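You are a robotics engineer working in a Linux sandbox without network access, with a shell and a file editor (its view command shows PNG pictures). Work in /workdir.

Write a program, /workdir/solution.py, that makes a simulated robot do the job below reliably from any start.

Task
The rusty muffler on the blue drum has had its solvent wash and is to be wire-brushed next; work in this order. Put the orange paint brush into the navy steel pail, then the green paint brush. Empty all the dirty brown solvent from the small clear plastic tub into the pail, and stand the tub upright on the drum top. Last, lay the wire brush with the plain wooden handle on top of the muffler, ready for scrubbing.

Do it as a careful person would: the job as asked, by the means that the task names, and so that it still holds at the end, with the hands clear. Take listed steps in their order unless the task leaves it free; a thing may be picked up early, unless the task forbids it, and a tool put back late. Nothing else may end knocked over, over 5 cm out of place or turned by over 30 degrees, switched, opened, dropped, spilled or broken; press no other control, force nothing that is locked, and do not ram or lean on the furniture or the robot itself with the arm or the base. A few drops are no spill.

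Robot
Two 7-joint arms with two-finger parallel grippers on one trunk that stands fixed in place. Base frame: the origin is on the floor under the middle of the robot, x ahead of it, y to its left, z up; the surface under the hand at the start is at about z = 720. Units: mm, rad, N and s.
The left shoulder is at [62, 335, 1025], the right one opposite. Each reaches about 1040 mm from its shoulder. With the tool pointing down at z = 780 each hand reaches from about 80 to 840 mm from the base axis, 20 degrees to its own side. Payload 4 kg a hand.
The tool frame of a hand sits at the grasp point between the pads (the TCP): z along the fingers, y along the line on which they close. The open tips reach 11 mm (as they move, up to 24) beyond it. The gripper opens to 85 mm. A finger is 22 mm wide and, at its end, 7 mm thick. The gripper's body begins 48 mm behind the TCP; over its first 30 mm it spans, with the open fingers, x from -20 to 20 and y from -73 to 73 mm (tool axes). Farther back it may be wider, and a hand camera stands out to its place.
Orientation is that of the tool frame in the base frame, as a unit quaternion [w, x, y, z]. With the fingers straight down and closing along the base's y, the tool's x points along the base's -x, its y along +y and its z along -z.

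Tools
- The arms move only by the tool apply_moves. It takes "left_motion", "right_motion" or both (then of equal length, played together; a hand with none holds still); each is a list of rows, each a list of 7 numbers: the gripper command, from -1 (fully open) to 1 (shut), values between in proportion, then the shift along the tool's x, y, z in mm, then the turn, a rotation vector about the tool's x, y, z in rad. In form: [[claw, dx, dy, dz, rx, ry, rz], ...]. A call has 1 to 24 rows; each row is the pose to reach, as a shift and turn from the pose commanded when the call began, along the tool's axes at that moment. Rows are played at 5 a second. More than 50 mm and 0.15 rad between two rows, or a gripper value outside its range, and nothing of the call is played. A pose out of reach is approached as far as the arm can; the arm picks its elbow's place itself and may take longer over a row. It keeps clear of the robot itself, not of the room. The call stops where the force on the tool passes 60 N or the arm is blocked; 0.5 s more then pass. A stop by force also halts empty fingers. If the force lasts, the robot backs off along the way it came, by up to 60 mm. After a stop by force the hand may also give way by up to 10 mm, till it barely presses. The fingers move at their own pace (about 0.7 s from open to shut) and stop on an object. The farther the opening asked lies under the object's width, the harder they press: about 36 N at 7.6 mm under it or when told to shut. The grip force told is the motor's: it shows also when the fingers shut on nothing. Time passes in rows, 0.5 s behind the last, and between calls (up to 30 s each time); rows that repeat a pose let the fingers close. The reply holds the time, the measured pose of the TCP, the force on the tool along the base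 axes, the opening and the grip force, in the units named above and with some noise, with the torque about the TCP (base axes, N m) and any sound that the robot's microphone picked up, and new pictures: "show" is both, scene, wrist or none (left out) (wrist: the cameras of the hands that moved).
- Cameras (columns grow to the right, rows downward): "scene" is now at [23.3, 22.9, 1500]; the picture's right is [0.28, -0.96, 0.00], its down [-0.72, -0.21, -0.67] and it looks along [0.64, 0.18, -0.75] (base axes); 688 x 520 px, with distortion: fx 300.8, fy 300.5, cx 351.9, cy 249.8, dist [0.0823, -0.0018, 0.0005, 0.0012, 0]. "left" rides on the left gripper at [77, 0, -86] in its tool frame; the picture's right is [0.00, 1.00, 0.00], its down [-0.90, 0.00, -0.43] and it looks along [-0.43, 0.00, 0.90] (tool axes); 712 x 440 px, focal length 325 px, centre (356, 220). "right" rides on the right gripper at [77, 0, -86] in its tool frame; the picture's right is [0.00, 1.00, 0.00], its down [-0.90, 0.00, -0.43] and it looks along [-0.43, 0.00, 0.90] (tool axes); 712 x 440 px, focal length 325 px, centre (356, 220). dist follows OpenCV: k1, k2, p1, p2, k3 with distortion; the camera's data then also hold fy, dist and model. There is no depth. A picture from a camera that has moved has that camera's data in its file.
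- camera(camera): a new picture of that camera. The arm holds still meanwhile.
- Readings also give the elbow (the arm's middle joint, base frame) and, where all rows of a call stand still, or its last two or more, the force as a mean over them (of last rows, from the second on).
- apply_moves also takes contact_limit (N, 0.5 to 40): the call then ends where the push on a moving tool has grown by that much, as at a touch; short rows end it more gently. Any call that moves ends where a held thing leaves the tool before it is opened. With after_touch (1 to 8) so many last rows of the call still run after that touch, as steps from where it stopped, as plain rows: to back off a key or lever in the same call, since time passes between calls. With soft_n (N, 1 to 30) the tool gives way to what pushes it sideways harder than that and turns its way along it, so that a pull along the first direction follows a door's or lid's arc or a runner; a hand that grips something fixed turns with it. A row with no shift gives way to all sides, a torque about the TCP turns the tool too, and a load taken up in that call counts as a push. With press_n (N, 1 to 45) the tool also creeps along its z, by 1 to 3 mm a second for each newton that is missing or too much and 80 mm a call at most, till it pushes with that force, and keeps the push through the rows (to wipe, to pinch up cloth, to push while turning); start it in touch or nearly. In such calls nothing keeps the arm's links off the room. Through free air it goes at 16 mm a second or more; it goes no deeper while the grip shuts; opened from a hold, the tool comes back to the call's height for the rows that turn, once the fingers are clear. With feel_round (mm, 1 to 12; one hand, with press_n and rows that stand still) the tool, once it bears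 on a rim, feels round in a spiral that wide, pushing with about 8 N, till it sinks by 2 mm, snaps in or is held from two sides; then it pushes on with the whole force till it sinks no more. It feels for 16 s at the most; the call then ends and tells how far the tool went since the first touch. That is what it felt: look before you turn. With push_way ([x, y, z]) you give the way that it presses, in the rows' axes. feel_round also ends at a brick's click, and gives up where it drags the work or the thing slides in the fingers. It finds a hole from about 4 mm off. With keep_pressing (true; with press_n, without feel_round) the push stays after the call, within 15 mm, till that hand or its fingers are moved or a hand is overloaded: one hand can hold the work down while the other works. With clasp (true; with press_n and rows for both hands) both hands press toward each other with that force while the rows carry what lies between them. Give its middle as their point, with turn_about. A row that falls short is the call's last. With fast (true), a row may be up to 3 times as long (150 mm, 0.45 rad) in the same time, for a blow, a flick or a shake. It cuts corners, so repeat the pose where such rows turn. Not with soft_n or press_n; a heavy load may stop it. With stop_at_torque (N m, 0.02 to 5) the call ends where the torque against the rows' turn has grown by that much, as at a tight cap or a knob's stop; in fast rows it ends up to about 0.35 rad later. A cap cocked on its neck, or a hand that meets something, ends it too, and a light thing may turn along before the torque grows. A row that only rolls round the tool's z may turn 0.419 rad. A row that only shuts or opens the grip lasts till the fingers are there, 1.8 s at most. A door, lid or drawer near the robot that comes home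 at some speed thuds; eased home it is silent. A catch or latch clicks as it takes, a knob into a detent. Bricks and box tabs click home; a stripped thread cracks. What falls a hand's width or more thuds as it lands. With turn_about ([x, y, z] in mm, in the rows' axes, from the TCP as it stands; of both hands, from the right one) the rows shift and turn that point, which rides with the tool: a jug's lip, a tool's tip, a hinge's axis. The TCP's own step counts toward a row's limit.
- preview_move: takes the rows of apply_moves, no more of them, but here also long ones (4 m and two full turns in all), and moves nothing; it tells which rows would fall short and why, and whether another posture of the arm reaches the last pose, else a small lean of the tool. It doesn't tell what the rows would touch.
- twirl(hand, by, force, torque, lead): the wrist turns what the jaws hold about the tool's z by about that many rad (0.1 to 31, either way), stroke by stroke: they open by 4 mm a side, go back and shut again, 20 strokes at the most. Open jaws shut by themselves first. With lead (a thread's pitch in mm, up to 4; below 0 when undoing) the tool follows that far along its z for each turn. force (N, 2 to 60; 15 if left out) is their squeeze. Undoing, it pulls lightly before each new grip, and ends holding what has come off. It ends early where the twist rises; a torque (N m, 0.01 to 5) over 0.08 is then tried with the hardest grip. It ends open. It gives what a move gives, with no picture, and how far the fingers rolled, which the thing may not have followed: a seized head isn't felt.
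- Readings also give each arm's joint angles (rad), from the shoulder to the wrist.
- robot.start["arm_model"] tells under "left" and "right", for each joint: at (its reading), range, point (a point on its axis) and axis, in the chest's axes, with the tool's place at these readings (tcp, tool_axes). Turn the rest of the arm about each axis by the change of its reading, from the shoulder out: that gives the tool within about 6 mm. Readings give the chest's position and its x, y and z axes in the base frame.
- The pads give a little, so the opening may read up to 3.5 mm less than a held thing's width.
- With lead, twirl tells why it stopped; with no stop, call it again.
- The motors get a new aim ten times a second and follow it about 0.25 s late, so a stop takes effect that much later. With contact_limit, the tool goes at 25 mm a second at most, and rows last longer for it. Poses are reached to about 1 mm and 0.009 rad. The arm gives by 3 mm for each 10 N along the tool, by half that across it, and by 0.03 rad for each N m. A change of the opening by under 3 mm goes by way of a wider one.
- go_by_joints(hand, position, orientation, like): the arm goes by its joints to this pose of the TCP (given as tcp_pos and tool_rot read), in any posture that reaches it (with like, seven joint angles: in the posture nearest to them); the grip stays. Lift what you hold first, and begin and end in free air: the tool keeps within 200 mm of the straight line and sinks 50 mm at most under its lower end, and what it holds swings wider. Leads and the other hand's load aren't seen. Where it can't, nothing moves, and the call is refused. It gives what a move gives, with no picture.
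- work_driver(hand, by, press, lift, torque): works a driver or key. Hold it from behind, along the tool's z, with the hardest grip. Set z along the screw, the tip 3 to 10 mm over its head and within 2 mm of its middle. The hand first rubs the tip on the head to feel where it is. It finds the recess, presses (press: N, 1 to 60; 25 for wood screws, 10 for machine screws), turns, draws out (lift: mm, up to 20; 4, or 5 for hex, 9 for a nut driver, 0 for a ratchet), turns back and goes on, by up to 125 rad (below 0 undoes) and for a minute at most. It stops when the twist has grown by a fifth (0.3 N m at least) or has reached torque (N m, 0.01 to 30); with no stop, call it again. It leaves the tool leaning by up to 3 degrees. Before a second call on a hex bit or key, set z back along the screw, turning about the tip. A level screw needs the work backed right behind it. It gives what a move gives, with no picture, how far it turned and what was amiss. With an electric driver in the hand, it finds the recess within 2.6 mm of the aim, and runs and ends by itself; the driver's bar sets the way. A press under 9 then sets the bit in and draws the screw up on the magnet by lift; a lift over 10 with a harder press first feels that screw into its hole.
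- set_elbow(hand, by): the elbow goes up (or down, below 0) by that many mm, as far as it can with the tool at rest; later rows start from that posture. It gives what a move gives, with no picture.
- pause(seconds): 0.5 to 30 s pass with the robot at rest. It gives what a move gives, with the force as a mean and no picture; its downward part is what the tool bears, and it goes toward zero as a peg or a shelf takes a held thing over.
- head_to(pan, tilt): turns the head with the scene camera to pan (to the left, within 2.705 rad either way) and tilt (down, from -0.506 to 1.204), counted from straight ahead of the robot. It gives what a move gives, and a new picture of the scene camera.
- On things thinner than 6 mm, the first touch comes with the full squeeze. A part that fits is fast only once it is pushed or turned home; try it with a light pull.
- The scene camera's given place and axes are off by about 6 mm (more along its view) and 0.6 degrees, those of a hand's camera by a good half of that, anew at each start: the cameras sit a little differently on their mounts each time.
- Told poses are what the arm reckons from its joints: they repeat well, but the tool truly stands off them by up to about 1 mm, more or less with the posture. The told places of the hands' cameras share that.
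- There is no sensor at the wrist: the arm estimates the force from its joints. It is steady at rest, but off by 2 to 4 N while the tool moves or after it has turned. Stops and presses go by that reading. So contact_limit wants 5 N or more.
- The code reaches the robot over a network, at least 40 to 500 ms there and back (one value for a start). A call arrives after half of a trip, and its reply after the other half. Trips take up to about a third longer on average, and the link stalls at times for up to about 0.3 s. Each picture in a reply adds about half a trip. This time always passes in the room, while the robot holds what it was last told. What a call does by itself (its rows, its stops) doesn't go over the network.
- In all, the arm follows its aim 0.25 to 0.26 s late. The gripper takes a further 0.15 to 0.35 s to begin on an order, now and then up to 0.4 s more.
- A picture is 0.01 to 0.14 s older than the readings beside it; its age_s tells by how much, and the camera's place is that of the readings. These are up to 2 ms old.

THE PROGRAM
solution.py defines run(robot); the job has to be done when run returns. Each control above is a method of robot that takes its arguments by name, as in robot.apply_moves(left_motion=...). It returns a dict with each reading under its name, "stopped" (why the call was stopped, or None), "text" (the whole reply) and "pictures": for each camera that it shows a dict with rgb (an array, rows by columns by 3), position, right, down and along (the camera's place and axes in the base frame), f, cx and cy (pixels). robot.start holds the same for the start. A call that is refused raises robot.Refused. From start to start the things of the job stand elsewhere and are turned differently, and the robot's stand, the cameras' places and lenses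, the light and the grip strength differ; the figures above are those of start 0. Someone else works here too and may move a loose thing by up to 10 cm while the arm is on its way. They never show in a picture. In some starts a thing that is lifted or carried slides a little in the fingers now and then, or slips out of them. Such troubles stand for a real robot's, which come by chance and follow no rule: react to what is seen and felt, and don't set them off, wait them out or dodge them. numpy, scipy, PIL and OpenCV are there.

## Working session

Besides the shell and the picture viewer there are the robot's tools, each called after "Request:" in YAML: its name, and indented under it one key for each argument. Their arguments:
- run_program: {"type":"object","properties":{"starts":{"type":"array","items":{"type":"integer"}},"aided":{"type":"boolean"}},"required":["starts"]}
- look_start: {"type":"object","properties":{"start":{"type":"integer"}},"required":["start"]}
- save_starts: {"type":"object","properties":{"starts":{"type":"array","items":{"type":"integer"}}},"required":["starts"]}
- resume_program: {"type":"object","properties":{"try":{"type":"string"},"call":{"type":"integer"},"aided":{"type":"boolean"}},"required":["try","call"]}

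Start 0 reads:
time: 0.0
left_tcp_pos: [337.0, 166.4, 1209.9]
left_tool_rot: [0.0, 0.0, 1.0, 0.0]
left_ft_force: [0.0, 0.0, 0.0]
left_ft_torque: [0.0, 0.0, 0.0]
left_opening: 85.2
left_finger_force: 0.1
left_joint angles: [0.471, 0.04, -0.061, 1.292, 0.003, 1.81, 2.611]
left_elbow: [77.0, 327.1, 1445.2]
right_tcp_pos: [435.3, -148.9, 1142.0]
right_tool_rot: [0.0, 0.0, 1.0, 0.0]
right_ft_force: [0.0, 0.0, 0.0]
right_ft_torque: [0.0, 0.0, 0.0]
right_opening: 85.2
right_finger_force: 0.3
right_joint angles: [0.087, 0.288, -0.52, 1.25, 0.143, 1.639, 2.56]
right_elbow: [177.2, -325.9, 1429.0]
chest position: [0.1, 0.1, 1024.8]
chest axes: [[1.0, -0.0002, 0.0], [0.0002, 1.0, 0.0], [0.0, 0.0, 1.0]]
head pan, tilt: [0.281, 0.841]
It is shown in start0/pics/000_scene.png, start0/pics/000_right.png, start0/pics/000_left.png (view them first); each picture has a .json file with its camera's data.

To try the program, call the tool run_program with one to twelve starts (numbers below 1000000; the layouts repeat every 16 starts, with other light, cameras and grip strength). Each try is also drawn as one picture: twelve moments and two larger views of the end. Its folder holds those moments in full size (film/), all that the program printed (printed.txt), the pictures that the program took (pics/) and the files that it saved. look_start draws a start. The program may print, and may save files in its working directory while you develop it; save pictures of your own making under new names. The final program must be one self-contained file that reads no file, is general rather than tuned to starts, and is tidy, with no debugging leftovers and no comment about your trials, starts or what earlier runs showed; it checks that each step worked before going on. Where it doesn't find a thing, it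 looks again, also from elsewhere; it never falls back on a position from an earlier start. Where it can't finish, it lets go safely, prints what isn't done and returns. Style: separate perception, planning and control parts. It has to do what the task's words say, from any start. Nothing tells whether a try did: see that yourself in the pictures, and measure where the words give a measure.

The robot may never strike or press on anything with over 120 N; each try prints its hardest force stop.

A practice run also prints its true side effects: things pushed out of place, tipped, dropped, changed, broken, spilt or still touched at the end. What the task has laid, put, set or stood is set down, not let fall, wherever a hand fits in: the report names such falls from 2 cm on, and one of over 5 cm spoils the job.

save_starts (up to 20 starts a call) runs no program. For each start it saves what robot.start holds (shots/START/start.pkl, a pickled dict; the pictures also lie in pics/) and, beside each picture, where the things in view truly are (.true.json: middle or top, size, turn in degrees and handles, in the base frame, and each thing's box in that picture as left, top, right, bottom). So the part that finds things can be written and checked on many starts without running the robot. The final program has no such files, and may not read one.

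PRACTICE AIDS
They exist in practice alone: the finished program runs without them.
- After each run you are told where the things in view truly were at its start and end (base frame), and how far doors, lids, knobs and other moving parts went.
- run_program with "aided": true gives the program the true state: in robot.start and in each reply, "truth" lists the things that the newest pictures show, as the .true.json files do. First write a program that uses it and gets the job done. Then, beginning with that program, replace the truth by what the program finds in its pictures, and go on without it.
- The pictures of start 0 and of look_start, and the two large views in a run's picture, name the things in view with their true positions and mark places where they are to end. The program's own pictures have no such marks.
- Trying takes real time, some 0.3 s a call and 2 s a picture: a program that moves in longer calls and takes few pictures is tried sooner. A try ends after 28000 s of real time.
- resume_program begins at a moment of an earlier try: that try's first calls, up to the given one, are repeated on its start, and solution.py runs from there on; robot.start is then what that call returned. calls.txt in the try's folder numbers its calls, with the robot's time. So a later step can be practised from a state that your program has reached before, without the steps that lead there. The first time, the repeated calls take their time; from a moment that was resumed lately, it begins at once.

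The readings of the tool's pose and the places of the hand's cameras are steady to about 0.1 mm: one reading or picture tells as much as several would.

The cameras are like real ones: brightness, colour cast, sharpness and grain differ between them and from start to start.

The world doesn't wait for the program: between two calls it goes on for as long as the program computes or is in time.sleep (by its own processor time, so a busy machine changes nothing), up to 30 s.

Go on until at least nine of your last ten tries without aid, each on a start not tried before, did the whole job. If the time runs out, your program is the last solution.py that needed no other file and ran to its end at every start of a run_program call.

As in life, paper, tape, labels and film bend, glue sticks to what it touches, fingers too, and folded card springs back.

```bash
cd /workdir && ls -laR . | head -50 && for f in start0/pics/*.json; do echo $f; cat $f; echo; done; nproc; free -g; python3 -c "import cv2, scipy, numpy; print(cv2.__version__, scipy.__version__, numpy.__version__)"; pip list 2>/dev/null
```

```text
.:
total 16
drwxr-xr-x  4 agent agent 4096 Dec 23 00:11 .
drwxr-xr-x 22 root  root  4096 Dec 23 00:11 ..
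drwxr-xr-x  2 agent agent 4096 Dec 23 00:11 pics
drwxr-xr-x  3 agent agent 4096 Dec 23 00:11 start0

./pics:
total 8
drwxr-xr-x 2 agent agent 4096 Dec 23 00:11 .
drwxr-xr-x 4 agent agent 4096 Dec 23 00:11 ..

./start0:
total 12
drwxr-xr-x 3 agent agent 4096 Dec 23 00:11 .
drwxr-xr-x 4 agent agent 4096 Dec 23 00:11 ..
drwxr-xr-x 2 agent agent 4096 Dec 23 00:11 pics

./start0/pics:
total 1564
drwxr-xr-x 2 agent agent   4096 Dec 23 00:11 .
drwxr-xr-x 3 agent agent   4096 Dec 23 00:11 ..
-rw-r--r-- 1 agent agent    194 Jan  1  1970 000_left.json
-rw-r--r-- 1 agent agent 459945 Jan  1  1970 000_left.png
-rw-r--r-- 1 agent agent    195 Jan  1  1970 000_right.json
-rw-r--r-- 1 agent agent 535506 Jan  1  1970 000_right.png
-rw-r--r-- 1 agent agent    272 Jan  1  1970 000_scene.json
-rw-r--r-- 1 agent agent 580237 Jan  1  1970 000_scene.png
start0/pics/000_left.json
{"position": [260.8, 166.8, 1296.4], "right": [0.0005, 1.0, -0.0017], "down": [0.9024, 0.0003, 0.4308], "along": [0.4308, -0.0018, -0.9024], "f": 324.8, "cx": 356.0, "cy": 220.0, "age_s": 0.031}
start0/pics/000_right.json
{"position": [357.6, -149.3, 1228.3], "right": [0.0004, 1.0, -0.0021], "down": [0.9021, 0.0005, 0.4314], "along": [0.4314, -0.0021, -0.9021], "f": 324.8, "cx": 356.0, "cy": 220.0, "age_s": 0.034}
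start0/pics/000_scene.json
{"position": [23.3, 22.9, 1500.0], "right": [0.2775, -0.9607, 0.0], "down": [-0.7164, -0.2069, -0.6663], "along": [0.6402, 0.1849, -0.7457], "f": 300.8, "cx": 351.9, "cy": 249.8, "fy": 300.5, "dist": [0.0823, -0.0018, 0.0005, 0.0012, 0], "model": "radial", "age_s": 0.036}
2
               total        used        free      shared  buff/cache   available
Mem:               3           0           3           0           0           3
Swap:              0           0           0
4.12.0 1.16.1 2.3.5
```

View /workdir/start0/pics/000_scene.png

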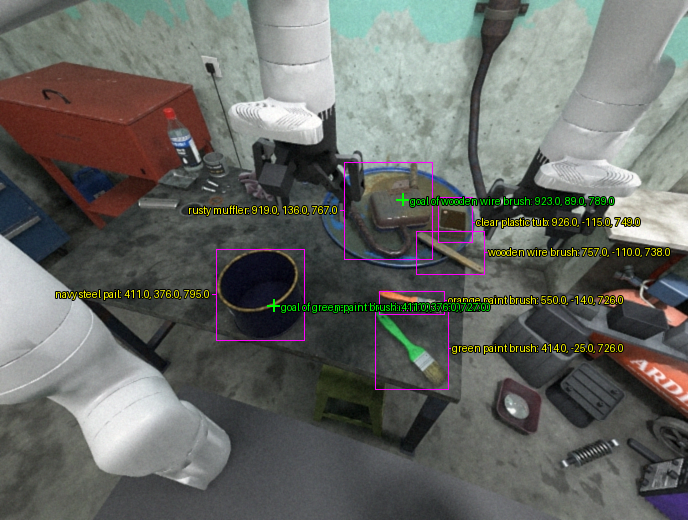

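View /workdir/start0/pics/000_right.png

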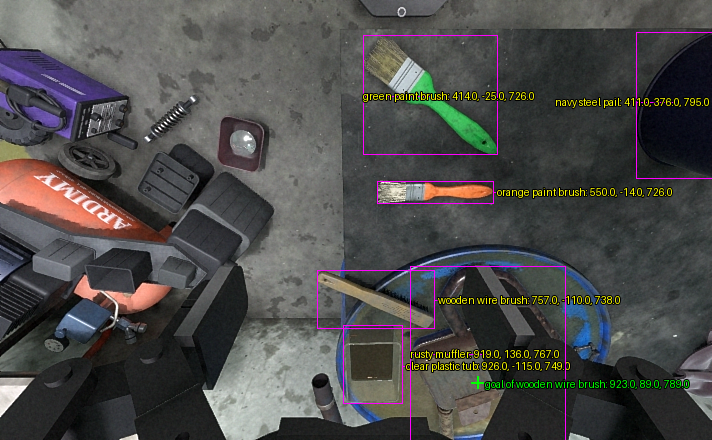

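View /workdir/start0/pics/000_left.png

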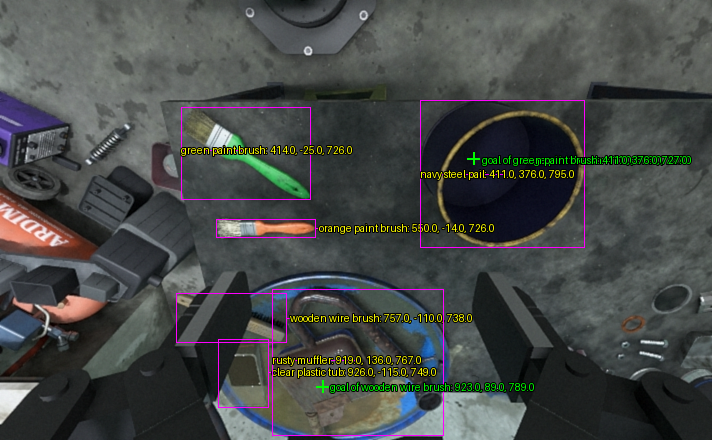

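Request:
save_starts:
  starts: [0,1,2,3,4,5,6,7,8,9,10,11,12,13,14,15]

```text
shots/0: start.pkl, pics/000_scene.true.json, pics/000_right.true.json, pics/000_left.true.json
shots/1: start.pkl, pics/000_scene.true.json, pics/000_right.true.json, pics/000_left.true.json
shots/2: start.pkl, pics/000_scene.true.json, pics/000_right.true.json, pics/000_left.true.json
shots/3: start.pkl, pics/000_scene.true.json, pics/000_right.true.json, pics/000_left.true.json
shots/4: start.pkl, pics/000_scene.true.json, pics/000_right.true.json, pics/000_left.true.json
shots/5: start.pkl, pics/000_scene.true.json, pics/000_right.true.json, pics/000_left.true.json
shots/6: start.pkl, pics/000_scene.true.json, pics/000_right.true.json, pics/000_left.true.json
shots/7: start.pkl, pics/000_scene.true.json, pics/000_right.true.json, pics/000_left.true.json
shots/8: start.pkl, pics/000_scene.true.json, pics/000_right.true.json, pics/000_left.true.json
shots/9: start.pkl, pics/000_scene.true.json, pics/000_right.true.json, pics/000_left.true.json
shots/10: start.pkl, pics/000_scene.true.json, pics/000_right.true.json, pics/000_left.true.json
shots/11: start.pkl, pics/000_scene.true.json, pics/000_right.true.json, pics/000_left.true.json
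shots/12: start.pkl, pics/000_scene.true.json, pics/000_right.true.json, pics/000_left.true.json
shots/13: start.pkl, pics/000_scene.true.json, pics/000_right.true.json, pics/000_left.true.json
shots/14: start.pkl, pics/000_scene.true.json, pics/000_right.true.json, pics/000_left.true.json
shots/15: start.pkl, pics/000_scene.true.json, pics/000_right.true.json, pics/000_left.true.json
```

```bash
cd /workdir && ls shots/0/pics; cat shots/0/pics/000_scene.true.json; echo; python3 -c "
import pickle
s=pickle.load(open('shots/0/start.pkl','rb'))
for k,v in s.items():
    if k=='pictures':
        for c,p in v.items(): print(c,{a:(b if a!='rgb' else b.shape) for a,b in p.items()})
    else: print(k,repr(v))
"
```

```text
000_left.json
000_left.png
000_left.true.json
000_right.json
000_right.png
000_right.true.json
000_scene.json
000_scene.png
000_scene.true.json
{"time_s": 0.0, "things": [{"name": "orange paint brush", "centre": [550.0, -14.0, 726.0], "size": [187.0, 28.0, 12.0], "yaw": -90.0, "tilt": 0, "foot_top_z": [720.0, 733.0], "box": [379, 291, 444, 314]}, {"name": "navy steel pail", "centre": [411.0, 376.0, 795.0], "size": [190.0, 190.0, 150.0], "yaw": -142.0, "tilt": 0, "foot_top_z": [720.0, 870.0], "box": [216, 249, 304, 340]}, {"name": "green paint brush", "centre": [414.0, -25.0, 726.0], "size": [242.0, 45.0, 12.0], "yaw": -126.0, "tilt": 0, "foot_top_z": [720.0, 733.0], "box": [375, 310, 448, 389]}, {"name": "clear plastic tub", "centre": [926.0, -115.0, 749.0], "size": [106.0, 169.0, 58.0], "yaw": -89.0, "tilt": 0, "foot_top_z": [720.0, 778.0], "box": [438, 197, 472, 242]}, {"name": "wooden wire brush", "centre": [757.0, -110.0, 738.0], "size": [240.0, 29.0, 36.0], "yaw": 62.0, "tilt": 0, "foot_top_z": [720.0, 756.0], "box": [416, 231, 484, 274]}, {"name": "rusty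 muffler", "centre": [919.0, 136.0, 767.0], "size": [386.0, 502.0, 94.0], "yaw": -66.0, "tilt": 0, "foot_top_z": [720.0, 814.0], "box": [344, 162, 432, 259]}]}
stopped None
text 'time: 0.0\nleft_tcp_pos: [337.0, 166.4, 1209.9]\nleft_tool_rot: [0.0, 0.0, 1.0, 0.0]\nleft_ft_force: [0.0, 0.0, 0.0]\nleft_ft_torque: [0.0, 0.0, 0.0]\nleft_opening: 85.2\nleft_finger_force: 0.1\nleft_joint angles: [0.471, 0.04, -0.061, 1.292, 0.003, 1.81, 2.611]\nleft_elbow: [77.0, 327.1, 1445.2]\nright_tcp_pos: [435.3, -148.9, 1142.0]\nright_tool_rot: [0.0, 0.0, 1.0, 0.0]\nright_ft_force: [0.0, 0.0, 0.0]\nright_ft_torque: [0.0, 0.0, 0.0]\nright_opening: 85.2\nright_finger_force: 0.3\nright_joint angles: [0.087, 0.288, -0.52, 1.25, 0.143, 1.639, 2.56]\nright_elbow: [177.2, -325.9, 1429.0]\nchest position: [0.1, 0.1, 1024.8]\nchest axes: [[1.0, -0.0002, 0.0], [0.0002, 1.0, 0.0], [0.0, 0.0, 1.0]]\nhead pan, tilt: [0.281, 0.841]'
time 0.0
left_tcp_pos [337.0, 166.4, 1209.9]
left_tool_rot [0.0, 0.0, 1.0, 0.0]
left_ft_force [0.0, 0.0, 0.0]
left_ft_torque [0.0, 0.0, 0.0]
left_opening 85.2
left_finger_force 0.1
left_joint angles [0.471, 0.04, -0.061, 1.292, 0.003, 1.81, 2.611]
left_elbow [77.0, 327.1, 1445.2]
right_tcp_pos [435.3, -148.9, 1142.0]
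right_tool_rot [0.0, 0.0, 1.0, 0.0]
right_ft_force [0.0, 0.0, 0.0]
right_ft_torque [0.0, 0.0, 0.0]
right_opening 85.2
right_finger_force 0.3
right_joint angles [0.087, 0.288, -0.52, 1.25, 0.143, 1.639, 2.56]
right_elbow [177.2, -325.9, 1429.0]
chest position [0.1, 0.1, 1024.8]
chest axes [[1.0, -0.0002, 0.0], [0.0002, 1.0, 0.0], [0.0, 0.0, 1.0]]
head pan, tilt [0.281, 0.841]
scene {'position': array([  23.3,   22.9, 1500. ]), 'right': array([ 0.2775, -0.9607,  0.    ]), 'down': array([-0.7164, -0.2069, -0.6663]), 'along': array([ 0.6402,  0.1849, -0.7457]), 'f': 300.8, 'cx': 351.9, 'cy': 249.8, 'fy': 300.5, 'dist': array([ 0.0823, -0.0018,  0.0005,  0.0012,  0.    ]), 'model': 'radial', 'age_s': 0.036, 'rgb': (520, 688, 3)}
right {'position': array([ 357.6, -149.3, 1228.3]), 'right': array([ 4.0e-04,  1.0e+00, -2.1e-03]), 'down': array([9.021e-01, 5.000e-04, 4.314e-01]), 'along': array([ 0.4314, -0.0021, -0.9021]), 'f': 324.8, 'cx': 356.0, 'cy': 220.0, 'age_s': 0.034, 'rgb': (440, 712, 3)}
left {'position': array([ 260.8,  166.8, 1296.4]), 'right': array([ 5.0e-04,  1.0e+00, -1.7e-03]), 'down': array([9.024e-01, 3.000e-04, 4.308e-01]), 'along': array([ 0.4308, -0.0018, -0.9024]), 'f': 324.8, 'cx': 356.0, 'cy': 220.0, 'age_s': 0.031, 'rgb': (440, 712, 3)}
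arm_model {'left': {'at': [0.47141, 0.04084, -0.06126, 1.29189, 0.00262, 1.80973, 2.61014], 'range': [[-3.05433, 3.05433], [-2.19911, 2.19911], [-3.05433, 3.05433], [0.03491, 2.53073], [-3.05433, 3.05433], [-2.04204, 2.04204], [-3.05433, 3.05433]], 'point': [[60.0, 330.0, -128.4], [62.4, 334.8, 0.0], [73.0, 336.6, 210.2], [77.4, 327.2, 420.4], [248.7, 218.9, 469.6], [337.3, 166.6, 494.6], [337.2, 166.5, 327.2]], 'axis': [[0.0, 0.0, -1.0], [0.4542, 0.8909, 0.0], [0.0364, -0.0185, 0.9992], [0.5078, 0.8615, -0.0025], [0.8375, -0.4929, 0.236], [0.5072, 0.8618, 0.0001], [-0.0005, 0.0004, -1.0]], 'slides': [False, False, False, False, False, False, False], 'tcp': [337.1, 166.5, 185.1], 'tool_axes': [[-1.0, 0.0006, 0.0005], [0.0006, 1.0, 0.0004], [-0.0005, 0.0004, -1.0]]}, 'right': {'at': [0.08744, 0.28815, -0.52046, 1.25018, 0.14259, 1.63886, 2.56092], 'range': [[-3.05433, 3.05433], [-2.19911, 2.19911], [-3.05433, 3.05433], [0.03491, 2.53073], [-3.05433, 3.05433], [-2.04204, 2.04204], [-3.05433, 3.05433]], 'point': [[60.0, -330.0, -128.4], [60.5, -335.4, 0.0], [120.6, -336.5, 201.7], [176.6, -326.0, 404.3], [347.0, -206.8, 419.4], [435.3, -148.7, 426.7], [435.3, -148.6, 259.2]], 'axis': [[0.0, 0.0, 1.0], [-0.0873, 0.9962, 0.0], [-0.2831, -0.0248, -0.9588], [-0.5507, 0.8226, 0.1413], [-0.8344, -0.5469, -0.0682], [-0.5482, 0.8364, -0.0005], [-0.0004, 0.0003, 1.0]], 'slides': [False, False, False, False, False, False, False], 'tcp': [435.3, -148.7, 117.2], 'tool_axes': [[-1.0, 0.0005, -0.0004], [0.0005, 1.0, -0.0003], [0.0004, -0.0003, -1.0]]}}
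```

```bash
cd /workdir && mkdir -p dev && cat > dev/list.py <<'E'
import pickle,json,glob,sys
import numpy as np
from PIL import Image
for i in range(16):
    s=pickle.load(open(f'shots/{i}/start.pkl','rb'))
    th={}
    for c in ['scene','left','right']:
        for t in json.load(open(f'shots/{i}/pics/000_{c}.true.json'))['things']: th[t['name']]=t
    print('---',i,s['left_tcp_pos'],s['right_tcp_pos'],s['left_tool_rot'],s['right_tool_rot'],s['chest position'],s['head pan, tilt'],s['pictures']['scene']['f'],s['pictures']['left']['f'],s['pictures']['right']['f'])
    for n in sorted(th):
        t=th[n]; print('  ',n.ljust(20),t['centre'],t['size'],t['yaw'],t['tilt'],t['foot_top_z'],{k:v for k,v in t.items() if k not in('name','centre','size','yaw','tilt','foot_top_z','box')})
for k in range(4):
    im=Image.new('RGB',(688*2,520*2))
    for j in range(4):
        im.paste(Image.open(f'shots/{k*4+j}/pics/000_scene.png'),((j%2)*688,(j//2)*520))
    im.save(f'dev/m{k}.png')
E
python3 dev/list.py
```

```text
--- 0 [337.0, 166.4, 1209.9] [435.3, -148.9, 1142.0] [0.0, 0.0, 1.0, 0.0] [0.0, 0.0, 1.0, 0.0] [0.1, 0.1, 1024.8] [0.281, 0.841] 300.8 324.8 324.8
   clear plastic tub    [926.0, -115.0, 749.0] [106.0, 169.0, 58.0] -89.0 0 [720.0, 778.0] {}
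   green paint brush    [414.0, -25.0, 726.0] [242.0, 45.0, 12.0] -126.0 0 [720.0, 733.0] {}
   navy steel pail      [411.0, 376.0, 795.0] [190.0, 190.0, 150.0] -142.0 0 [720.0, 870.0] {}
   orange paint brush   [550.0, -14.0, 726.0] [187.0, 28.0, 12.0] -90.0 0 [720.0, 733.0] {}
   rusty muffler        [919.0, 136.0, 767.0] [386.0, 502.0, 94.0] -66.0 0 [720.0, 814.0] {}
   wooden wire brush    [757.0, -110.0, 738.0] [240.0, 29.0, 36.0] 62.0 0 [720.0, 756.0] {}
--- 1 [333.2, 174.6, 1189.0] [370.2, -66.7, 1181.9] [0.001, 0.001, 1.0, 0.001] [0.0, 0.0, 1.0, 0.0] [0.2, -0.1, 1024.8] [0.262, 1.061] 267.1 324.8 324.8
   clear plastic tub    [876.0, -115.0, 749.0] [106.0, 169.0, 58.0] -89.0 0 [720.0, 778.0] {}
   green paint brush    [400.0, -22.0, 726.0] [242.0, 45.0, 12.0] -90.0 0 [720.0, 733.0] {}
   navy steel pail      [347.0, 379.0, 795.0] [190.0, 190.0, 150.0] 13.0 0 [720.0, 870.0] {}
   orange paint brush   [473.0, -37.0, 726.0] [187.0, 28.0, 12.0] -82.0 0 [720.0, 733.0] {}
   rusty muffler        [869.0, 136.0, 767.0] [386.0, 502.0, 94.0] -66.0 0 [720.0, 814.0] {}
   wooden wire brush    [707.0, -110.0, 738.0] [240.0, 29.0, 36.0] 62.0 0 [720.0, 756.0] {}
--- 2 [421.5, 182.3, 1145.8] [340.5, -160.9, 1176.1] [-0.001, -0.001, 1.0, -0.001] [0.001, 0.001, 1.0, 0.001] [-0.1, -0.0, 1024.9] [0.209, 0.955] 307.5 324.8 324.8
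   clear plastic tub    [876.0, -165.0, 749.0] [106.0, 169.0, 58.0] -89.0 0 [720.0, 778.0] {}
   green paint brush    [340.0, -88.0, 726.0] [242.0, 45.0, 12.0] -81.0 0 [720.0, 733.0] {}
   navy steel pail      [372.0, 306.0, 795.0] [190.0, 190.0, 150.0] 171.0 0 [720.0, 870.0] {}
   orange paint brush   [507.0, -112.0, 726.0] [187.0, 28.0, 12.0] 107.0 0 [720.0, 733.0] {}
   rusty muffler        [869.0, 86.0, 767.0] [386.0, 502.0, 94.0] -66.0 0 [720.0, 814.0] {}
   wooden wire brush    [707.0, -160.0, 738.0] [240.0, 29.0, 36.0] 62.0 0 [720.0, 756.0] {}
--- 3 [328.8, 182.7, 1204.4] [367.9, -79.6, 1167.4] [0.0, 0.0, 1.0, 0.0] [0.0, 0.0, 1.0, 0.0] [0.2, 0.1, 1024.7] [0.276, 0.885] 269.5 324.8 324.8
   clear plastic tub    [876.0, -65.0, 749.0] [106.0, 169.0, 58.0] -89.0 0 [720.0, 778.0] {}
   green paint brush    [348.0, -10.0, 726.0] [242.0, 45.0, 12.0] -137.0 0 [720.0, 733.0] {}
   navy steel pail      [412.0, 428.0, 795.0] [190.0, 190.0, 150.0] 163.0 0 [720.0, 870.0] {}
   orange paint brush   [500.0, 36.0, 726.0] [187.0, 28.0, 12.0] -90.0 0 [720.0, 733.0] {}
   rusty muffler        [869.0, 186.0, 767.0] [386.0, 502.0, 94.0] -66.0 0 [720.0, 814.0] {}
   wooden wire brush    [707.0, -60.0, 738.0] [240.0, 29.0, 36.0] 62.0 0 [720.0, 756.0] {}
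--- 4 [392.4, 240.0, 1141.6] [361.7, -103.4, 1208.6] [0.0, 0.0, 1.0, 0.0] [0.0, 0.0, 1.0, 0.0] [-0.1, 0.1, 1024.7] [0.276, 0.983] 338.0 324.8 324.8
   clear plastic tub    [876.0, -65.0, 749.0] [106.0, 169.0, 58.0] -89.0 0 [720.0, 778.0] {}
   green paint brush    [352.0, -29.0, 726.0] [242.0, 45.0, 12.0] -104.0 0 [720.0, 733.0] {}
   navy steel pail      [376.0, 344.0, 795.0] [190.0, 190.0, 150.0] 104.0 0 [720.0, 870.0] {}
   orange paint brush   [476.0, 82.0, 726.0] [187.0, 28.0, 12.0] -93.0 0 [720.0, 733.0] {}
   rusty muffler        [869.0, 186.0, 767.0] [386.0, 502.0, 94.0] -66.0 0 [720.0, 814.0] {}
   wooden wire brush    [707.0, -60.0, 738.0] [240.0, 29.0, 36.0] 62.0 0 [720.0, 756.0] {}
--- 5 [415.6, 195.8, 1162.9] [355.5, -123.0, 1186.9] [0.001, 0.001, 1.0, -0.001] [0.0, 0.0, 1.0, 0.0] [0.0, 0.0, 1024.9] [0.316, 1.012] 323.2 324.8 324.8
   clear plastic tub    [926.0, -115.0, 749.0] [106.0, 169.0, 58.0] -89.0 0 [720.0, 778.0] {}
   green paint brush    [416.0, -83.0, 726.0] [242.0, 45.0, 12.0] -99.0 0 [720.0, 733.0] {}
   navy steel pail      [466.0, 328.0, 795.0] [190.0, 190.0, 150.0] -33.0 0 [720.0, 870.0] {}
   orange paint brush   [517.0, -15.0, 726.0] [187.0, 28.0, 12.0] -107.0 0 [720.0, 733.0] {}
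   rusty muffler        [919.0, 136.0, 767.0] [386.0, 502.0, 94.0] -66.0 0 [720.0, 814.0] {}
   wooden wire brush    [757.0, -110.0, 738.0] [240.0, 29.0, 36.0] 62.0 0 [720.0, 756.0] {}
--- 6 [343.3, 153.8, 1165.3] [368.4, -79.3, 1185.9] [0.0, 0.0, 1.0, 0.0] [0.0, -0.002, 1.0, 0.0] [0.1, 0.0, 1024.9] [0.356, 0.876] 348.1 324.8 324.8
   clear plastic tub    [926.0, -115.0, 749.0] [106.0, 169.0, 58.0] -89.0 0 [720.0, 778.0] {}
   green paint brush    [453.0, -78.0, 726.0] [242.0, 45.0, 12.0] -86.0 0 [720.0, 733.0] {}
   navy steel pail      [435.0, 330.0, 795.0] [190.0, 190.0, 150.0] -118.0 0 [720.0, 870.0] {}
   orange paint brush   [550.0, 67.0, 726.0] [187.0, 28.0, 12.0] 78.0 0 [720.0, 733.0] {}
   rusty muffler        [919.0, 136.0, 767.0] [386.0, 502.0, 94.0] -66.0 0 [720.0, 814.0] {}
   wooden wire brush    [757.0, -110.0, 738.0] [240.0, 29.0, 36.0] 62.0 0 [720.0, 756.0] {}
--- 7 [406.5, 215.3, 1121.1] [361.2, -106.0, 1204.0] [0.001, 0.001, 1.0, 0.0] [0.0, 0.001, 1.0, 0.0] [-0.0, 0.0, 1024.8] [0.293, 0.984] 344.4 324.8 324.8
   clear plastic tub    [876.0, -115.0, 749.0] [106.0, 169.0, 58.0] -89.0 0 [720.0, 778.0] {}
   green paint brush    [451.0, -60.0, 726.0] [242.0, 45.0, 12.0] 70.0 0 [720.0, 733.0] {}
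   navy steel pail      [383.0, 301.0, 795.0] [190.0, 190.0, 150.0] -80.0 0 [720.0, 870.0] {}
   orange paint brush   [312.0, -40.0, 726.0] [187.0, 28.0, 12.0] 90.0 0 [720.0, 733.0] {}
   rusty muffler        [869.0, 136.0, 767.0] [386.0, 502.0, 94.0] -66.0 0 [720.0, 814.0] {}
   wooden wire brush    [707.0, -110.0, 738.0] [240.0, 29.0, 36.0] 62.0 0 [720.0, 756.0] {}
--- 8 [312.3, 210.1, 1236.1] [354.7, -124.0, 1210.4] [-0.001, 0.001, 1.0, -0.001] [0.001, -0.001, 1.0, 0.001] [0.0, 0.2, 1024.8] [0.326, 0.785] 286.0 324.8 324.8
   clear plastic tub    [876.0, -115.0, 749.0] [106.0, 169.0, 58.0] -89.0 0 [720.0, 778.0] {}
   green paint brush    [400.0, -22.0, 726.0] [242.0, 45.0, 12.0] -90.0 0 [720.0, 733.0] {}
   navy steel pail      [413.0, 348.0, 795.0] [190.0, 190.0, 150.0] -75.0 0 [720.0, 870.0] {}
   orange paint brush   [516.0, 45.0, 726.0] [187.0, 28.0, 12.0] -94.0 0 [720.0, 733.0] {}
   rusty muffler        [869.0, 136.0, 767.0] [386.0, 502.0, 94.0] -66.0 0 [720.0, 814.0] {}
   wooden wire brush    [707.0, -110.0, 738.0] [240.0, 29.0, 36.0] 62.0 0 [720.0, 756.0] {}
--- 9 [402.7, 221.3, 1147.5] [435.4, -147.3, 1120.9] [0.0, 0.001, 1.0, 0.0] [0.0, 0.0, 1.0, 0.0] [-0.0, -0.1, 1024.9] [0.213, 1.0] 285.7 324.8 324.8
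   clear plastic tub    [926.0, -115.0, 749.0] [106.0, 169.0, 58.0] -89.0 0 [720.0, 778.0] {}
   green paint brush    [395.0, -72.0, 726.0] [242.0, 45.0, 12.0] -101.0 0 [720.0, 733.0] {}
   navy steel pail      [418.0, 276.0, 795.0] [190.0, 190.0, 150.0] -105.0 0 [720.0, 870.0] {}
   orange paint brush   [523.0, -56.0, 726.0] [187.0, 28.0, 12.0] 74.0 0 [720.0, 733.0] {}
   rusty muffler        [919.0, 136.0, 767.0] [386.0, 502.0, 94.0] -66.0 0 [720.0, 814.0] {}
   wooden wire brush    [757.0, -110.0, 738.0] [240.0, 29.0, 36.0] 62.0 0 [720.0, 756.0] {}
--- 10 [408.5, 210.1, 1155.8] [361.2, -105.2, 1190.2] [0.0, 0.003, 1.0, 0.0] [0.0, 0.001, 1.0, 0.0] [0.0, 0.0, 1024.9] [0.339, 0.927] 262.9 324.8 324.8
   clear plastic tub    [926.0, -115.0, 749.0] [106.0, 169.0, 58.0] -89.0 0 [720.0, 778.0] {}
   green paint brush    [415.0, -74.0, 726.0] [242.0, 45.0, 12.0] -124.0 0 [720.0, 733.0] {}
   navy steel pail      [448.0, 253.0, 795.0] [190.0, 190.0, 150.0] 94.0 0 [720.0, 870.0] {}
   orange paint brush   [550.0, -14.0, 726.0] [187.0, 28.0, 12.0] -90.0 0 [720.0, 733.0] {}
   rusty muffler        [919.0, 136.0, 767.0] [386.0, 502.0, 94.0] -66.0 0 [720.0, 814.0] {}
   wooden wire brush    [757.0, -110.0, 738.0] [240.0, 29.0, 36.0] 62.0 0 [720.0, 756.0] {}
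--- 11 [327.2, 184.9, 1213.4] [419.2, -189.0, 1121.1] [0.0, 0.001, 1.0, -0.001] [0.0, 0.0, 1.0, 0.0] [-0.1, -0.1, 1024.8] [0.126, 0.958] 302.2 324.8 324.8
   clear plastic tub    [876.0, -114.0, 749.0] [106.0, 169.0, 58.0] -89.0 0 [720.0, 778.0] {}
   green paint brush    [350.0, -36.0, 726.0] [242.0, 45.0, 12.0] -21.0 0 [720.0, 733.0] {}
   navy steel pail      [347.0, 184.0, 795.0] [190.0, 190.0, 150.0] 94.0 0 [720.0, 870.0] {}
   orange paint brush   [500.0, -14.0, 726.0] [187.0, 28.0, 12.0] -90.0 0 [720.0, 733.0] {}
   rusty muffler        [869.0, 136.0, 767.0] [386.0, 502.0, 94.0] -66.0 0 [720.0, 814.0] {}
   wooden wire brush    [707.0, -110.0, 738.0] [240.0, 29.0, 36.0] 62.0 0 [720.0, 756.0] {}
--- 12 [403.1, 221.5, 1121.0] [358.4, -115.2, 1163.8] [0.0, 0.0, 1.0, 0.0] [0.0, 0.001, 1.0, 0.0] [-0.0, 0.0, 1024.8] [0.312, 1.052] 354.8 324.8 324.8
   clear plastic tub    [876.0, -115.0, 749.0] [106.0, 169.0, 58.0] -89.0 0 [720.0, 778.0] {}
   green paint brush    [350.0, -83.0, 726.0] [242.0, 45.0, 12.0] 28.0 0 [720.0, 733.0] {}
   navy steel pail      [405.0, 245.0, 795.0] [190.0, 190.0, 150.0] 46.0 0 [720.0, 870.0] {}
   orange paint brush   [500.0, -14.0, 726.0] [187.0, 28.0, 12.0] -90.0 0 [720.0, 733.0] {}
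   rusty muffler        [869.0, 136.0, 767.0] [386.0, 502.0, 94.0] -66.0 0 [720.0, 814.0] {}
   wooden wire brush    [707.0, -110.0, 738.0] [240.0, 29.0, 36.0] 62.0 0 [720.0, 756.0] {}
--- 13 [333.2, 174.1, 1210.8] [442.6, -121.6, 1121.3] [0.0, 0.0, 1.0, 0.0] [-0.001, 0.001, 1.0, 0.001] [-0.1, -0.2, 1024.8] [0.258, 0.946] 311.0 324.8 324.8
   clear plastic tub    [876.0, -114.0, 749.0] [106.0, 169.0, 58.0] -89.0 0 [720.0, 778.0] {}
   green paint brush    [415.0, -37.0, 726.0] [242.0, 45.0, 12.0] 108.0 0 [720.0, 733.0] {}
   navy steel pail      [361.0, 271.0, 795.0] [190.0, 190.0, 150.0] 72.0 0 [720.0, 870.0] {}
   orange paint brush   [500.0, -14.0, 726.0] [187.0, 28.0, 12.0] -90.0 0 [720.0, 733.0] {}
   rusty muffler        [869.0, 136.0, 767.0] [386.0, 502.0, 94.0] -66.0 0 [720.0, 814.0] {}
   wooden wire brush    [707.0, -110.0, 738.0] [240.0, 29.0, 36.0] 62.0 0 [720.0, 756.0] {}
--- 14 [321.7, 195.0, 1191.6] [368.3, -76.0, 1150.0] [0.001, -0.001, 1.0, 0.001] [0.0, 0.0, 1.0, 0.0] [-0.1, -0.0, 1024.5] [0.293, 1.037] 341.9 324.8 324.8
   clear plastic tub    [876.0, -114.0, 749.0] [106.0, 169.0, 58.0] -89.0 0 [720.0, 778.0] {}
   green paint brush    [320.0, 6.0, 726.0] [242.0, 45.0, 12.0] 75.0 0 [720.0, 733.0] {}
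   navy steel pail      [377.0, 314.0, 795.0] [190.0, 190.0, 150.0] -117.0 0 [720.0, 870.0] {}
   orange paint brush   [487.0, -87.0, 726.0] [187.0, 28.0, 12.0] -80.0 0 [720.0, 733.0] {}
   rusty muffler        [869.0, 136.0, 767.0] [386.0, 502.0, 94.0] -66.0 0 [720.0, 814.0] {}
   wooden wire brush    [707.0, -110.0, 738.0] [240.0, 29.0, 36.0] 62.0 0 [720.0, 756.0] {}
--- 15 [321.4, 195.3, 1201.2] [420.5, -186.7, 1121.4] [0.0, 0.0, 1.0, 0.0] [0.001, 0.0, 1.0, 0.001] [0.0, -0.1, 1024.8] [0.183, 0.817] 252.9 324.8 324.8
   clear plastic tub    [876.0, -114.0, 749.0] [106.0, 169.0, 58.0] -89.0 0 [720.0, 778.0] {}
   green paint brush    [335.0, -53.0, 726.0] [242.0, 45.0, 12.0] -83.0 0 [720.0, 733.0] {}
   navy steel pail      [400.0, 259.0, 795.0] [190.0, 190.0, 150.0] -87.0 0 [720.0, 870.0] {}
   orange paint brush   [447.0, -41.0, 726.0] [187.0, 28.0, 12.0] -81.0 0 [720.0, 733.0] {}
   rusty muffler        [869.0, 136.0, 767.0] [386.0, 502.0, 94.0] -66.0 0 [720.0, 814.0] {}
   wooden wire brush    [707.0, -110.0, 738.0] [240.0, 29.0, 36.0] 62.0 0 [720.0, 756.0] {}
```

View /workdir/dev/m0.png

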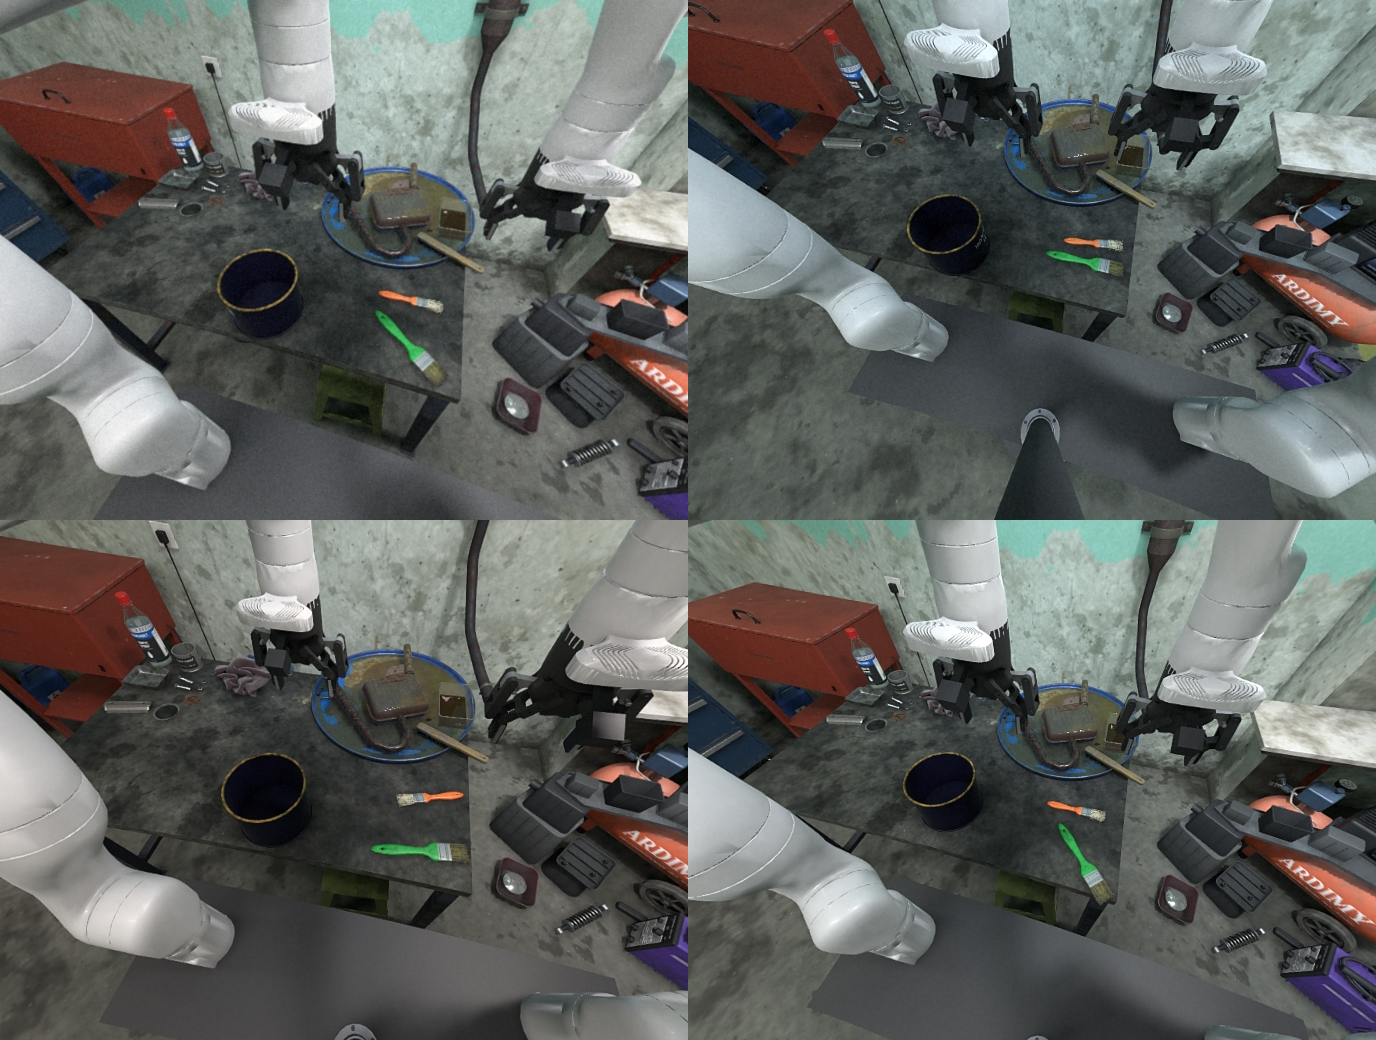

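```bash
cd /workdir && cat > dev/base.py <<'E'
import numpy as np, pickle
from scipy.spatial.transform import Rotation as Rot, Slerp
def q2R(q): return Rot.from_quat([q[1],q[2],q[3],q[0]]).as_matrix()
def R2q(R):
    x,y,z,w=Rot.from_matrix(R).as_quat(); return [w,x,y,z]
def rz(a): return Rot.from_rotvec([0,0,a]).as_matrix()
def ry(a): return Rot.from_rotvec([0,a,0]).as_matrix()
def rx(a): return Rot.from_rotvec([a,0,0]).as_matrix()
DOWN=np.diag([-1.,1,-1])
def tool(yaw=0,pitch=0): return rz(np.radians(yaw))@ry(-np.radians(pitch))@DOWN
class B:
    def __init__(s,robot):
        s.r=robot; s.last=robot.start; s.n=0
    def pose(s,h): return np.array(s.last[h+'_tcp_pos']),q2R(s.last[h+'_tool_rot'])
    def go(s,h,p,R,g=-1,step=45,**kw):
        while True:
            p0,R0=s.pose(h)
            d=R0.T@(np.array(p)-p0); w=Rot.from_matrix(R0.T@R).as_rotvec()
            n=int(max(1,np.ceil(np.linalg.norm(d)/step),np.ceil(np.linalg.norm(w)/.14)))
            rows=[[g,*(d*k/n),*(w*k/n)] for k in range(1,min(n,24)+1)]
            s.last=s.r.apply_moves(**{h+'_motion':[[float(x) for x in r] for r in rows]},**kw)
            if n<=24 or s.last['stopped']: break
        print('go',h,np.round(p),'->',s.last[h+'_tcp_pos'],s.last['stopped'],s.last[h+'_joint angles'],s.last[h+'_ft_force'],s.last[h+'_opening'])
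        return s.last
    def pic(s,c):
        r=s.r.camera(camera=c); s.n+=1
        pickle.dump(r,open(f'p{s.n:02d}_{c}.pkl','wb'))
        return r
E
cat dev/base.py > solution.py; cat >> solution.py <<'E'
def run(robot):
    b=B(robot)
    print(b.go('left',[380,380,1050],tool())['text']); r=b.pic('left'); print(r['text'],r.keys())
    b.go('left',[300,380,1000],tool(0,0)); b.pic('left')
    b.go('left',[350,560,1150],tool())
    b.go('right',[420,-25,860],tool()); b.pic('right')
    b.go('right',[540,-15,830],tool()); b.pic('right')
    b.go('right',[720,-110,880],tool()); b.pic('right')
    b.go('right',[650,-110,790],tool(0,30)); b.pic('right')
    b.go('right',[720,-110,900],tool())
    b.go('right',[830,-115,870],tool(0,10)); b.pic('right')
    b.go('right',[900,-115,850],tool(0,25)); b.pic('right')
    b.go('right',[780,-115,810],tool(0,40)); b.pic('right')
    b.go('right',[780,-115,920],tool(0,10))
    b.go('right',[780,60,920],tool(20,10)); b.pic('right')
    r=robot.head_to(pan=0.0,tilt=0.8); print(r['text'])
    print(robot.preview_move(right_motion=[[-1,-300,0,0,0,0,0]]))
E
```

```text
(no output)
```

Request:
run_program:
  starts: [0]
  aided: true

```text
start 0: the program ran to its end; ended at 32 s after 25 calls; force stops 0; side effects: none; picture: runs/002_start0/film.png
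truly, at the start (base frame, mm): orange paint brush middle [550.0, -14.0, 726.0], turned -90.0 degrees; navy steel pail middle [411.0, 376.0, 795.0], turned -142.0 degrees; green paint brush middle [414.0, -25.0, 726.0], turned -126.0 degrees; clear plastic tub middle [926.0, -115.0, 749.0], turned -89.0 degrees; wooden wire brush middle [757.0, -110.0, 738.0], turned 62.0 degrees; rusty muffler middle [919.0, 136.0, 767.0], turned -66.0 degrees
truly, at the end (base frame, mm): orange paint brush middle [550.0, -14.0, 726.0], turned -90.0 degrees; navy steel pail middle [411.0, 376.0, 795.0], turned -142.0 degrees; green paint brush middle [414.0, -25.0, 726.0], turned -126.0 degrees; clear plastic tub middle [926.0, -115.0, 749.0], turned -89.0 degrees; wooden wire brush middle [757.0, -110.0, 738.0], turned 62.0 degrees; rusty muffler middle [919.0, 136.0, 767.0], turned -66.0 degrees
 -> [819.0, -114.5, 871.5] None [0.298, 1.36, -0.288, 0.033, 0.358, 1.525, 2.833] [0.7, -0.4, -0.7] 85.2
go right [ 780 -115  810] -> [780.1, -114.7, 810.3] None [0.471, 0.948, 0.157, 1.419, 0.799, 0.185, 1.977] [0.9, -0.6, -0.1] 85.2
go right [ 780 -115  920] -> [779.9, -114.5, 920.1] None [0.267, 1.197, -0.422, 0.264, 0.464, 1.541, 2.77] [4.4, 0.3, 1.5] 85.2
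go right [780  60 920] -> [779.2, -82.8, 919.1] None [0.349, 1.297, -0.41, 0.019, 0.461, 1.656, 2.857] [1.7, 0.2, 0.5] 85.2
time: 31.1
left_tcp_pos: [349.8, 559.4, 1150.4]
left_tool_rot: [0.0, 0.0, 1.0, 0.0]
left_ft_force: [0.6, -1.4, -1.2]
left_ft_torque: [0.12, 0.01, 0.01]
left_opening: 85.2
left_finger_force: 0.2
left_joint angles: [1.536, -0.717, 1.211, 1.407, 0.719, 1.93, 3.012]
left_elbow: [60.0, 602.0, 1346.2]
right_tcp_pos: [779.2, -82.8, 919.2]
right_tool_rot: [0.09, -0.031, 0.995, 0.002]
right_ft_force: [1.8, 1.0, -0.2]
right_ft_torque: [0.0, 0.3, -0.35]
right_opening: 85.2
right_finger_force: 0.1
right_joint angles: [0.349, 1.297, -0.41, 0.019, 0.461, 1.656, 2.857]
right_elbow: [442.1, -197.0, 1141.1]
chest position: [0.1, 0.1, 1024.8]
chest axes: [[1.0, 0.0, 0.0], [0.0, 1.0, 0.0], [0.0, 0.0, 1.0]]
head pan, tilt: [0.002, 0.801]
{'stopped': None, 'text': 'right hand would fall short: row 1 (row 1: joint 4 at its end (1 is at the shoulder); short by 299.0 mm and 0.0 rad; no clear posture reaches the last pose from here)', 'right hand would fall short': 'row 1 (row 1: joint 4 at its end (1 is at the shoulder); short by 299.0 mm and 0.0 rad; no clear posture reaches the last pose from here)', 'truth': [{'name': 'orange paint brush', 'centre': [550.0, -14.0, 726.0], 'size': [187.0, 28.0, 12.0], 'yaw': -90.0, 'tilt': 0, 'foot_top_z': [720.0, 733.0]}, {'name': 'navy steel pail', 'centre': [411.0, 376.0, 795.0], 'size': [190.0, 190.0, 150.0], 'yaw': -142.0, 'tilt': 0, 'foot_top_z': [720.0, 870.0]}, {'name': 'green paint brush', 'centre': [414.0, -25.0, 726.0], 'size': [242.0, 45.0, 12.0], 'yaw': -126.0, 'tilt': 0, 'foot_top_z': [720.0, 733.0]}, {'name': 'clear plastic tub', 'centre': [926.0, -115.0, 749.0], 'size': [106.0, 169.0, 58.0], 'yaw': -89.0, 'tilt': 0, 'foot_top_z':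 [720.0, 778.0]}, {'name': 'wooden wire brush', 'centre': [757.0, -110.0, 738.0], 'size': [240.0, 29.0, 36.0], 'yaw': 62.0, 'tilt': 0, 'foot_top_z': [720.0, 756.0]}, {'name': 'rusty muffler', 'centre': [919.0, 136.0, 767.0], 'size': [386.0, 502.0, 94.0], 'yaw': -66.0, 'tilt': 0, 'foot_top_z': [720.0, 814.0]}], 'pictures': {}}
```

```bash
cd /workdir && ls -R runs/002_start0 | head -90; cat runs/002_start0/printed.txt | cut -c1-250; cat runs/002_start0/calls.txt | cut -c1-200
```

```text
runs/002_start0:
calls.txt
film
film.png
p01_left.pkl
p02_left.pkl
p03_right.pkl
p04_right.pkl
p05_right.pkl
p06_right.pkl
p07_right.pkl
p08_right.pkl
p09_right.pkl
p10_right.pkl
pics
printed.txt
solution.py

runs/002_start0/film:
00_0s.png
01_6s.png
02_6s.png
03_12s.png
04_12s.png
05_19s.png
06_19s.png
07_26s.png
08_26s.png
09_31s.png
10_31s.png
11_32s.png

runs/002_start0/pics:
000_left.json
000_left.png
000_right.json
000_right.png
000_scene.json
000_scene.png
002_left.json
002_left.png
005_left.json
005_left.png
008_right.json
008_right.png
011_right.json
011_right.png
013_right.json
013_right.png
015_right.json
015_right.png
019_right.json
019_right.png
021_right.json
021_right.png
024_right.json
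024_right.png
027_right.json
027_right.png
028_scene.json
028_scene.png
go left [ 380  380 1050] -> [380.0, 380.0, 1050.1] None [1.646, -0.278, 1.548, 1.822, 0.283, 1.337, 2.976] [-0.5, -0.5, 1.1] 85.2
time: 4.2
left_tcp_pos: [380.0, 380.0, 1050.1]
left_tool_rot: [-0.001, 0.001, 1.0, -0.001]
left_ft_force: [-0.5, -0.5, 1.1]
left_ft_torque: [0.11, -0.16, 0.0]
left_opening: 85.2
left_finger_force: 0.0
left_joint angles: [1.646, -0.278, 1.548, 1.822, 0.283, 1.337, 2.976]
left_elbow: [80.0, 438.0, 1431.0]
right_tcp_pos: [435.2, -149.1, 1142.0]
right_tool_rot: [0.0, 0.0, 1.0, 0.0]
right_ft_force: [1.2, -0.1, 1.0]
right_ft_torque: [0.01, 0.24, -0.06]
right_opening: 85.2
right_finger_force: 0.1
right_joint angles: [0.087, 0.288, -0.52, 1.251, 0.143, 1.639, 2.56]
right_elbow: [176.0, -326.1, 1428.9]
left joints allow a turn about the tool's z of: [1.047, -6.283]
chest position: [0.1, 0.1, 1024.8]
chest axes: [[1.0, 0.0, 0.0], [0.0, 1.0, 0.0], [0.0, 0.0, 1.0]]
head pan, tilt: [0.281, 0.841]
taken dict_keys(['stopped', 'text', 'taken', 'truth', 'pictures'])
go left [ 300  380 1000] -> [300.3, 380.2, 999.6] None [1.36, -0.468, 1.114, 2.133, 0.44, 1.257, 2.705] [-1.1, 0.3, 0.2] 85.2
go left [ 350  560 1150] -> [349.4, 559.5, 1150.1] None [1.534, -0.721, 1.211, 1.405, 0.716, 1.93, 3.012] [-1.0, -0.2, -0.5] 85.2
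go right [420 -25 860] -> [419.8, -23.7, 859.9] None [0.403, 0.646, -0.469, 1.677, 0.356, 0.906, 2.128] [1.9, -1.1, 1.6] 85.2
go right [540 -15 830] -> [540.3, -16.6, 829.8] None [0.36, 0.876, -0.422, 1.304, 0.372, 1.042, 2.306] [1.8, -0.5, 1.1] 85.2
go right [ 720 -110  880] -> [719.4, -109.5, 879.6] None [0.239, 1.166, -0.421, 0.459, 0.382, 1.555, 2.721] [1.2, 1.3, -0.8] 85.2
go right [ 650 -110  790] -> [650.2, -109.9, 790.7] None [0.515, 0.81, 0.077, 1.714, 0.899, 0.227, 1.82] [1.9, 0.3, -0.3] 85.2
go right [ 720 -110  900] -> [719.7, -110.2, 899.0] None [0.237, 1.173, -0.501, 0.393, 0.457, 1.623, 2.719] [2.3, 1.3, -0.3] 85.2
go right [ 830 -115  870] -> [765.0, -112.4, 886.5] None [0.304, 1.337, -0.463, 0.019, 0.483, 1.714, 2.836] [1.3, 0.6, 0.2] 85.2
go right [ 900 -115  850] -> [819.0, -114.5, 871.5] None [0.298, 1.36, -0.288, 0.033, 0.358, 1.525, 2.833] [0.7, -0.4, -0.7] 85.2
go right [ 780 -115  810] -> [780.1, -114.7, 810.3] None [0.471, 0.948, 0.157, 1.419, 0.799, 0.185, 1.977] [0.9, -0.6, -0.1] 85.2
go right [ 780 -115  920] -> [779.9, -114.5, 920.1] None [0.267, 1.197, -0.422, 0.264, 0.464, 1.541, 2.77] [4.4, 0.3, 1.5] 85.2
go right [780  60 920] -> [779.2, -82.8, 919.1] None [0.349, 1.297, -0.41, 0.019, 0.461, 1.656, 2.857] [1.7, 0.2, 0.5] 85.2
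time: 31.1
left_tcp_pos: [349.8, 559.4, 1150.4]
left_tool_rot: [0.0, 0.0, 1.0, 0.0]
left_ft_force: [0.6, -1.4, -1.2]
left_ft_torque: [0.12, 0.01, 0.01]
left_opening: 85.2
left_finger_force: 0.2
left_joint angles: [1.536, -0.717, 1.211, 1.407, 0.719, 1.93, 3.012]
left_elbow: [60.0, 602.0, 1346.2]
right_tcp_pos: [779.2, -82.8, 919.2]
right_tool_rot: [0.09, -0.031, 0.995, 0.002]
right_ft_force: [1.8, 1.0, -0.2]
right_ft_torque: [0.0, 0.3, -0.35]
right_opening: 85.2
right_finger_force: 0.1
right_joint angles: [0.349, 1.297, -0.41, 0.019, 0.461, 1.656, 2.857]
right_elbow: [442.1, -197.0, 1141.1]
chest position: [0.1, 0.1, 1024.8]
chest axes: [[1.0, 0.0, 0.0], [0.0, 1.0, 0.0], [0.0, 0.0, 1.0]]
head pan, tilt: [0.002, 0.801]
{'stopped': None, 'text': 'right hand would fall short: row 1 (row 1: joint 4 at its end (1 is at the shoulder); short by 299.0 mm and 0.0 rad; no clear posture reaches the last pose from here)', 'right hand would fall short': 'row 1 (row 1: joint 4 
1 4.2 s apply_moves
2 4.4 s camera
3 5.8 s apply_moves
4 6.0 s camera
5 8.0 s apply_moves
6 10.1 s apply_moves
7 10.2 s camera
8 11.8 s apply_moves
9 11.9 s camera
10 13.8 s apply_moves
11 13.9 s camera
12 16.4 s apply_moves
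13 16.6 s camera
14 19.1 s apply_moves
15 20.4 s apply_moves
16 20.6 s camera
17 22.9 s apply_moves
18 23.0 s camera
19 25.7 s apply_moves
20 25.9 s camera
21 28.3 s apply_moves
22 29.5 s apply_moves
23 29.7 s camera
24 31.1 s head_to
25 31.4 s preview_move
```

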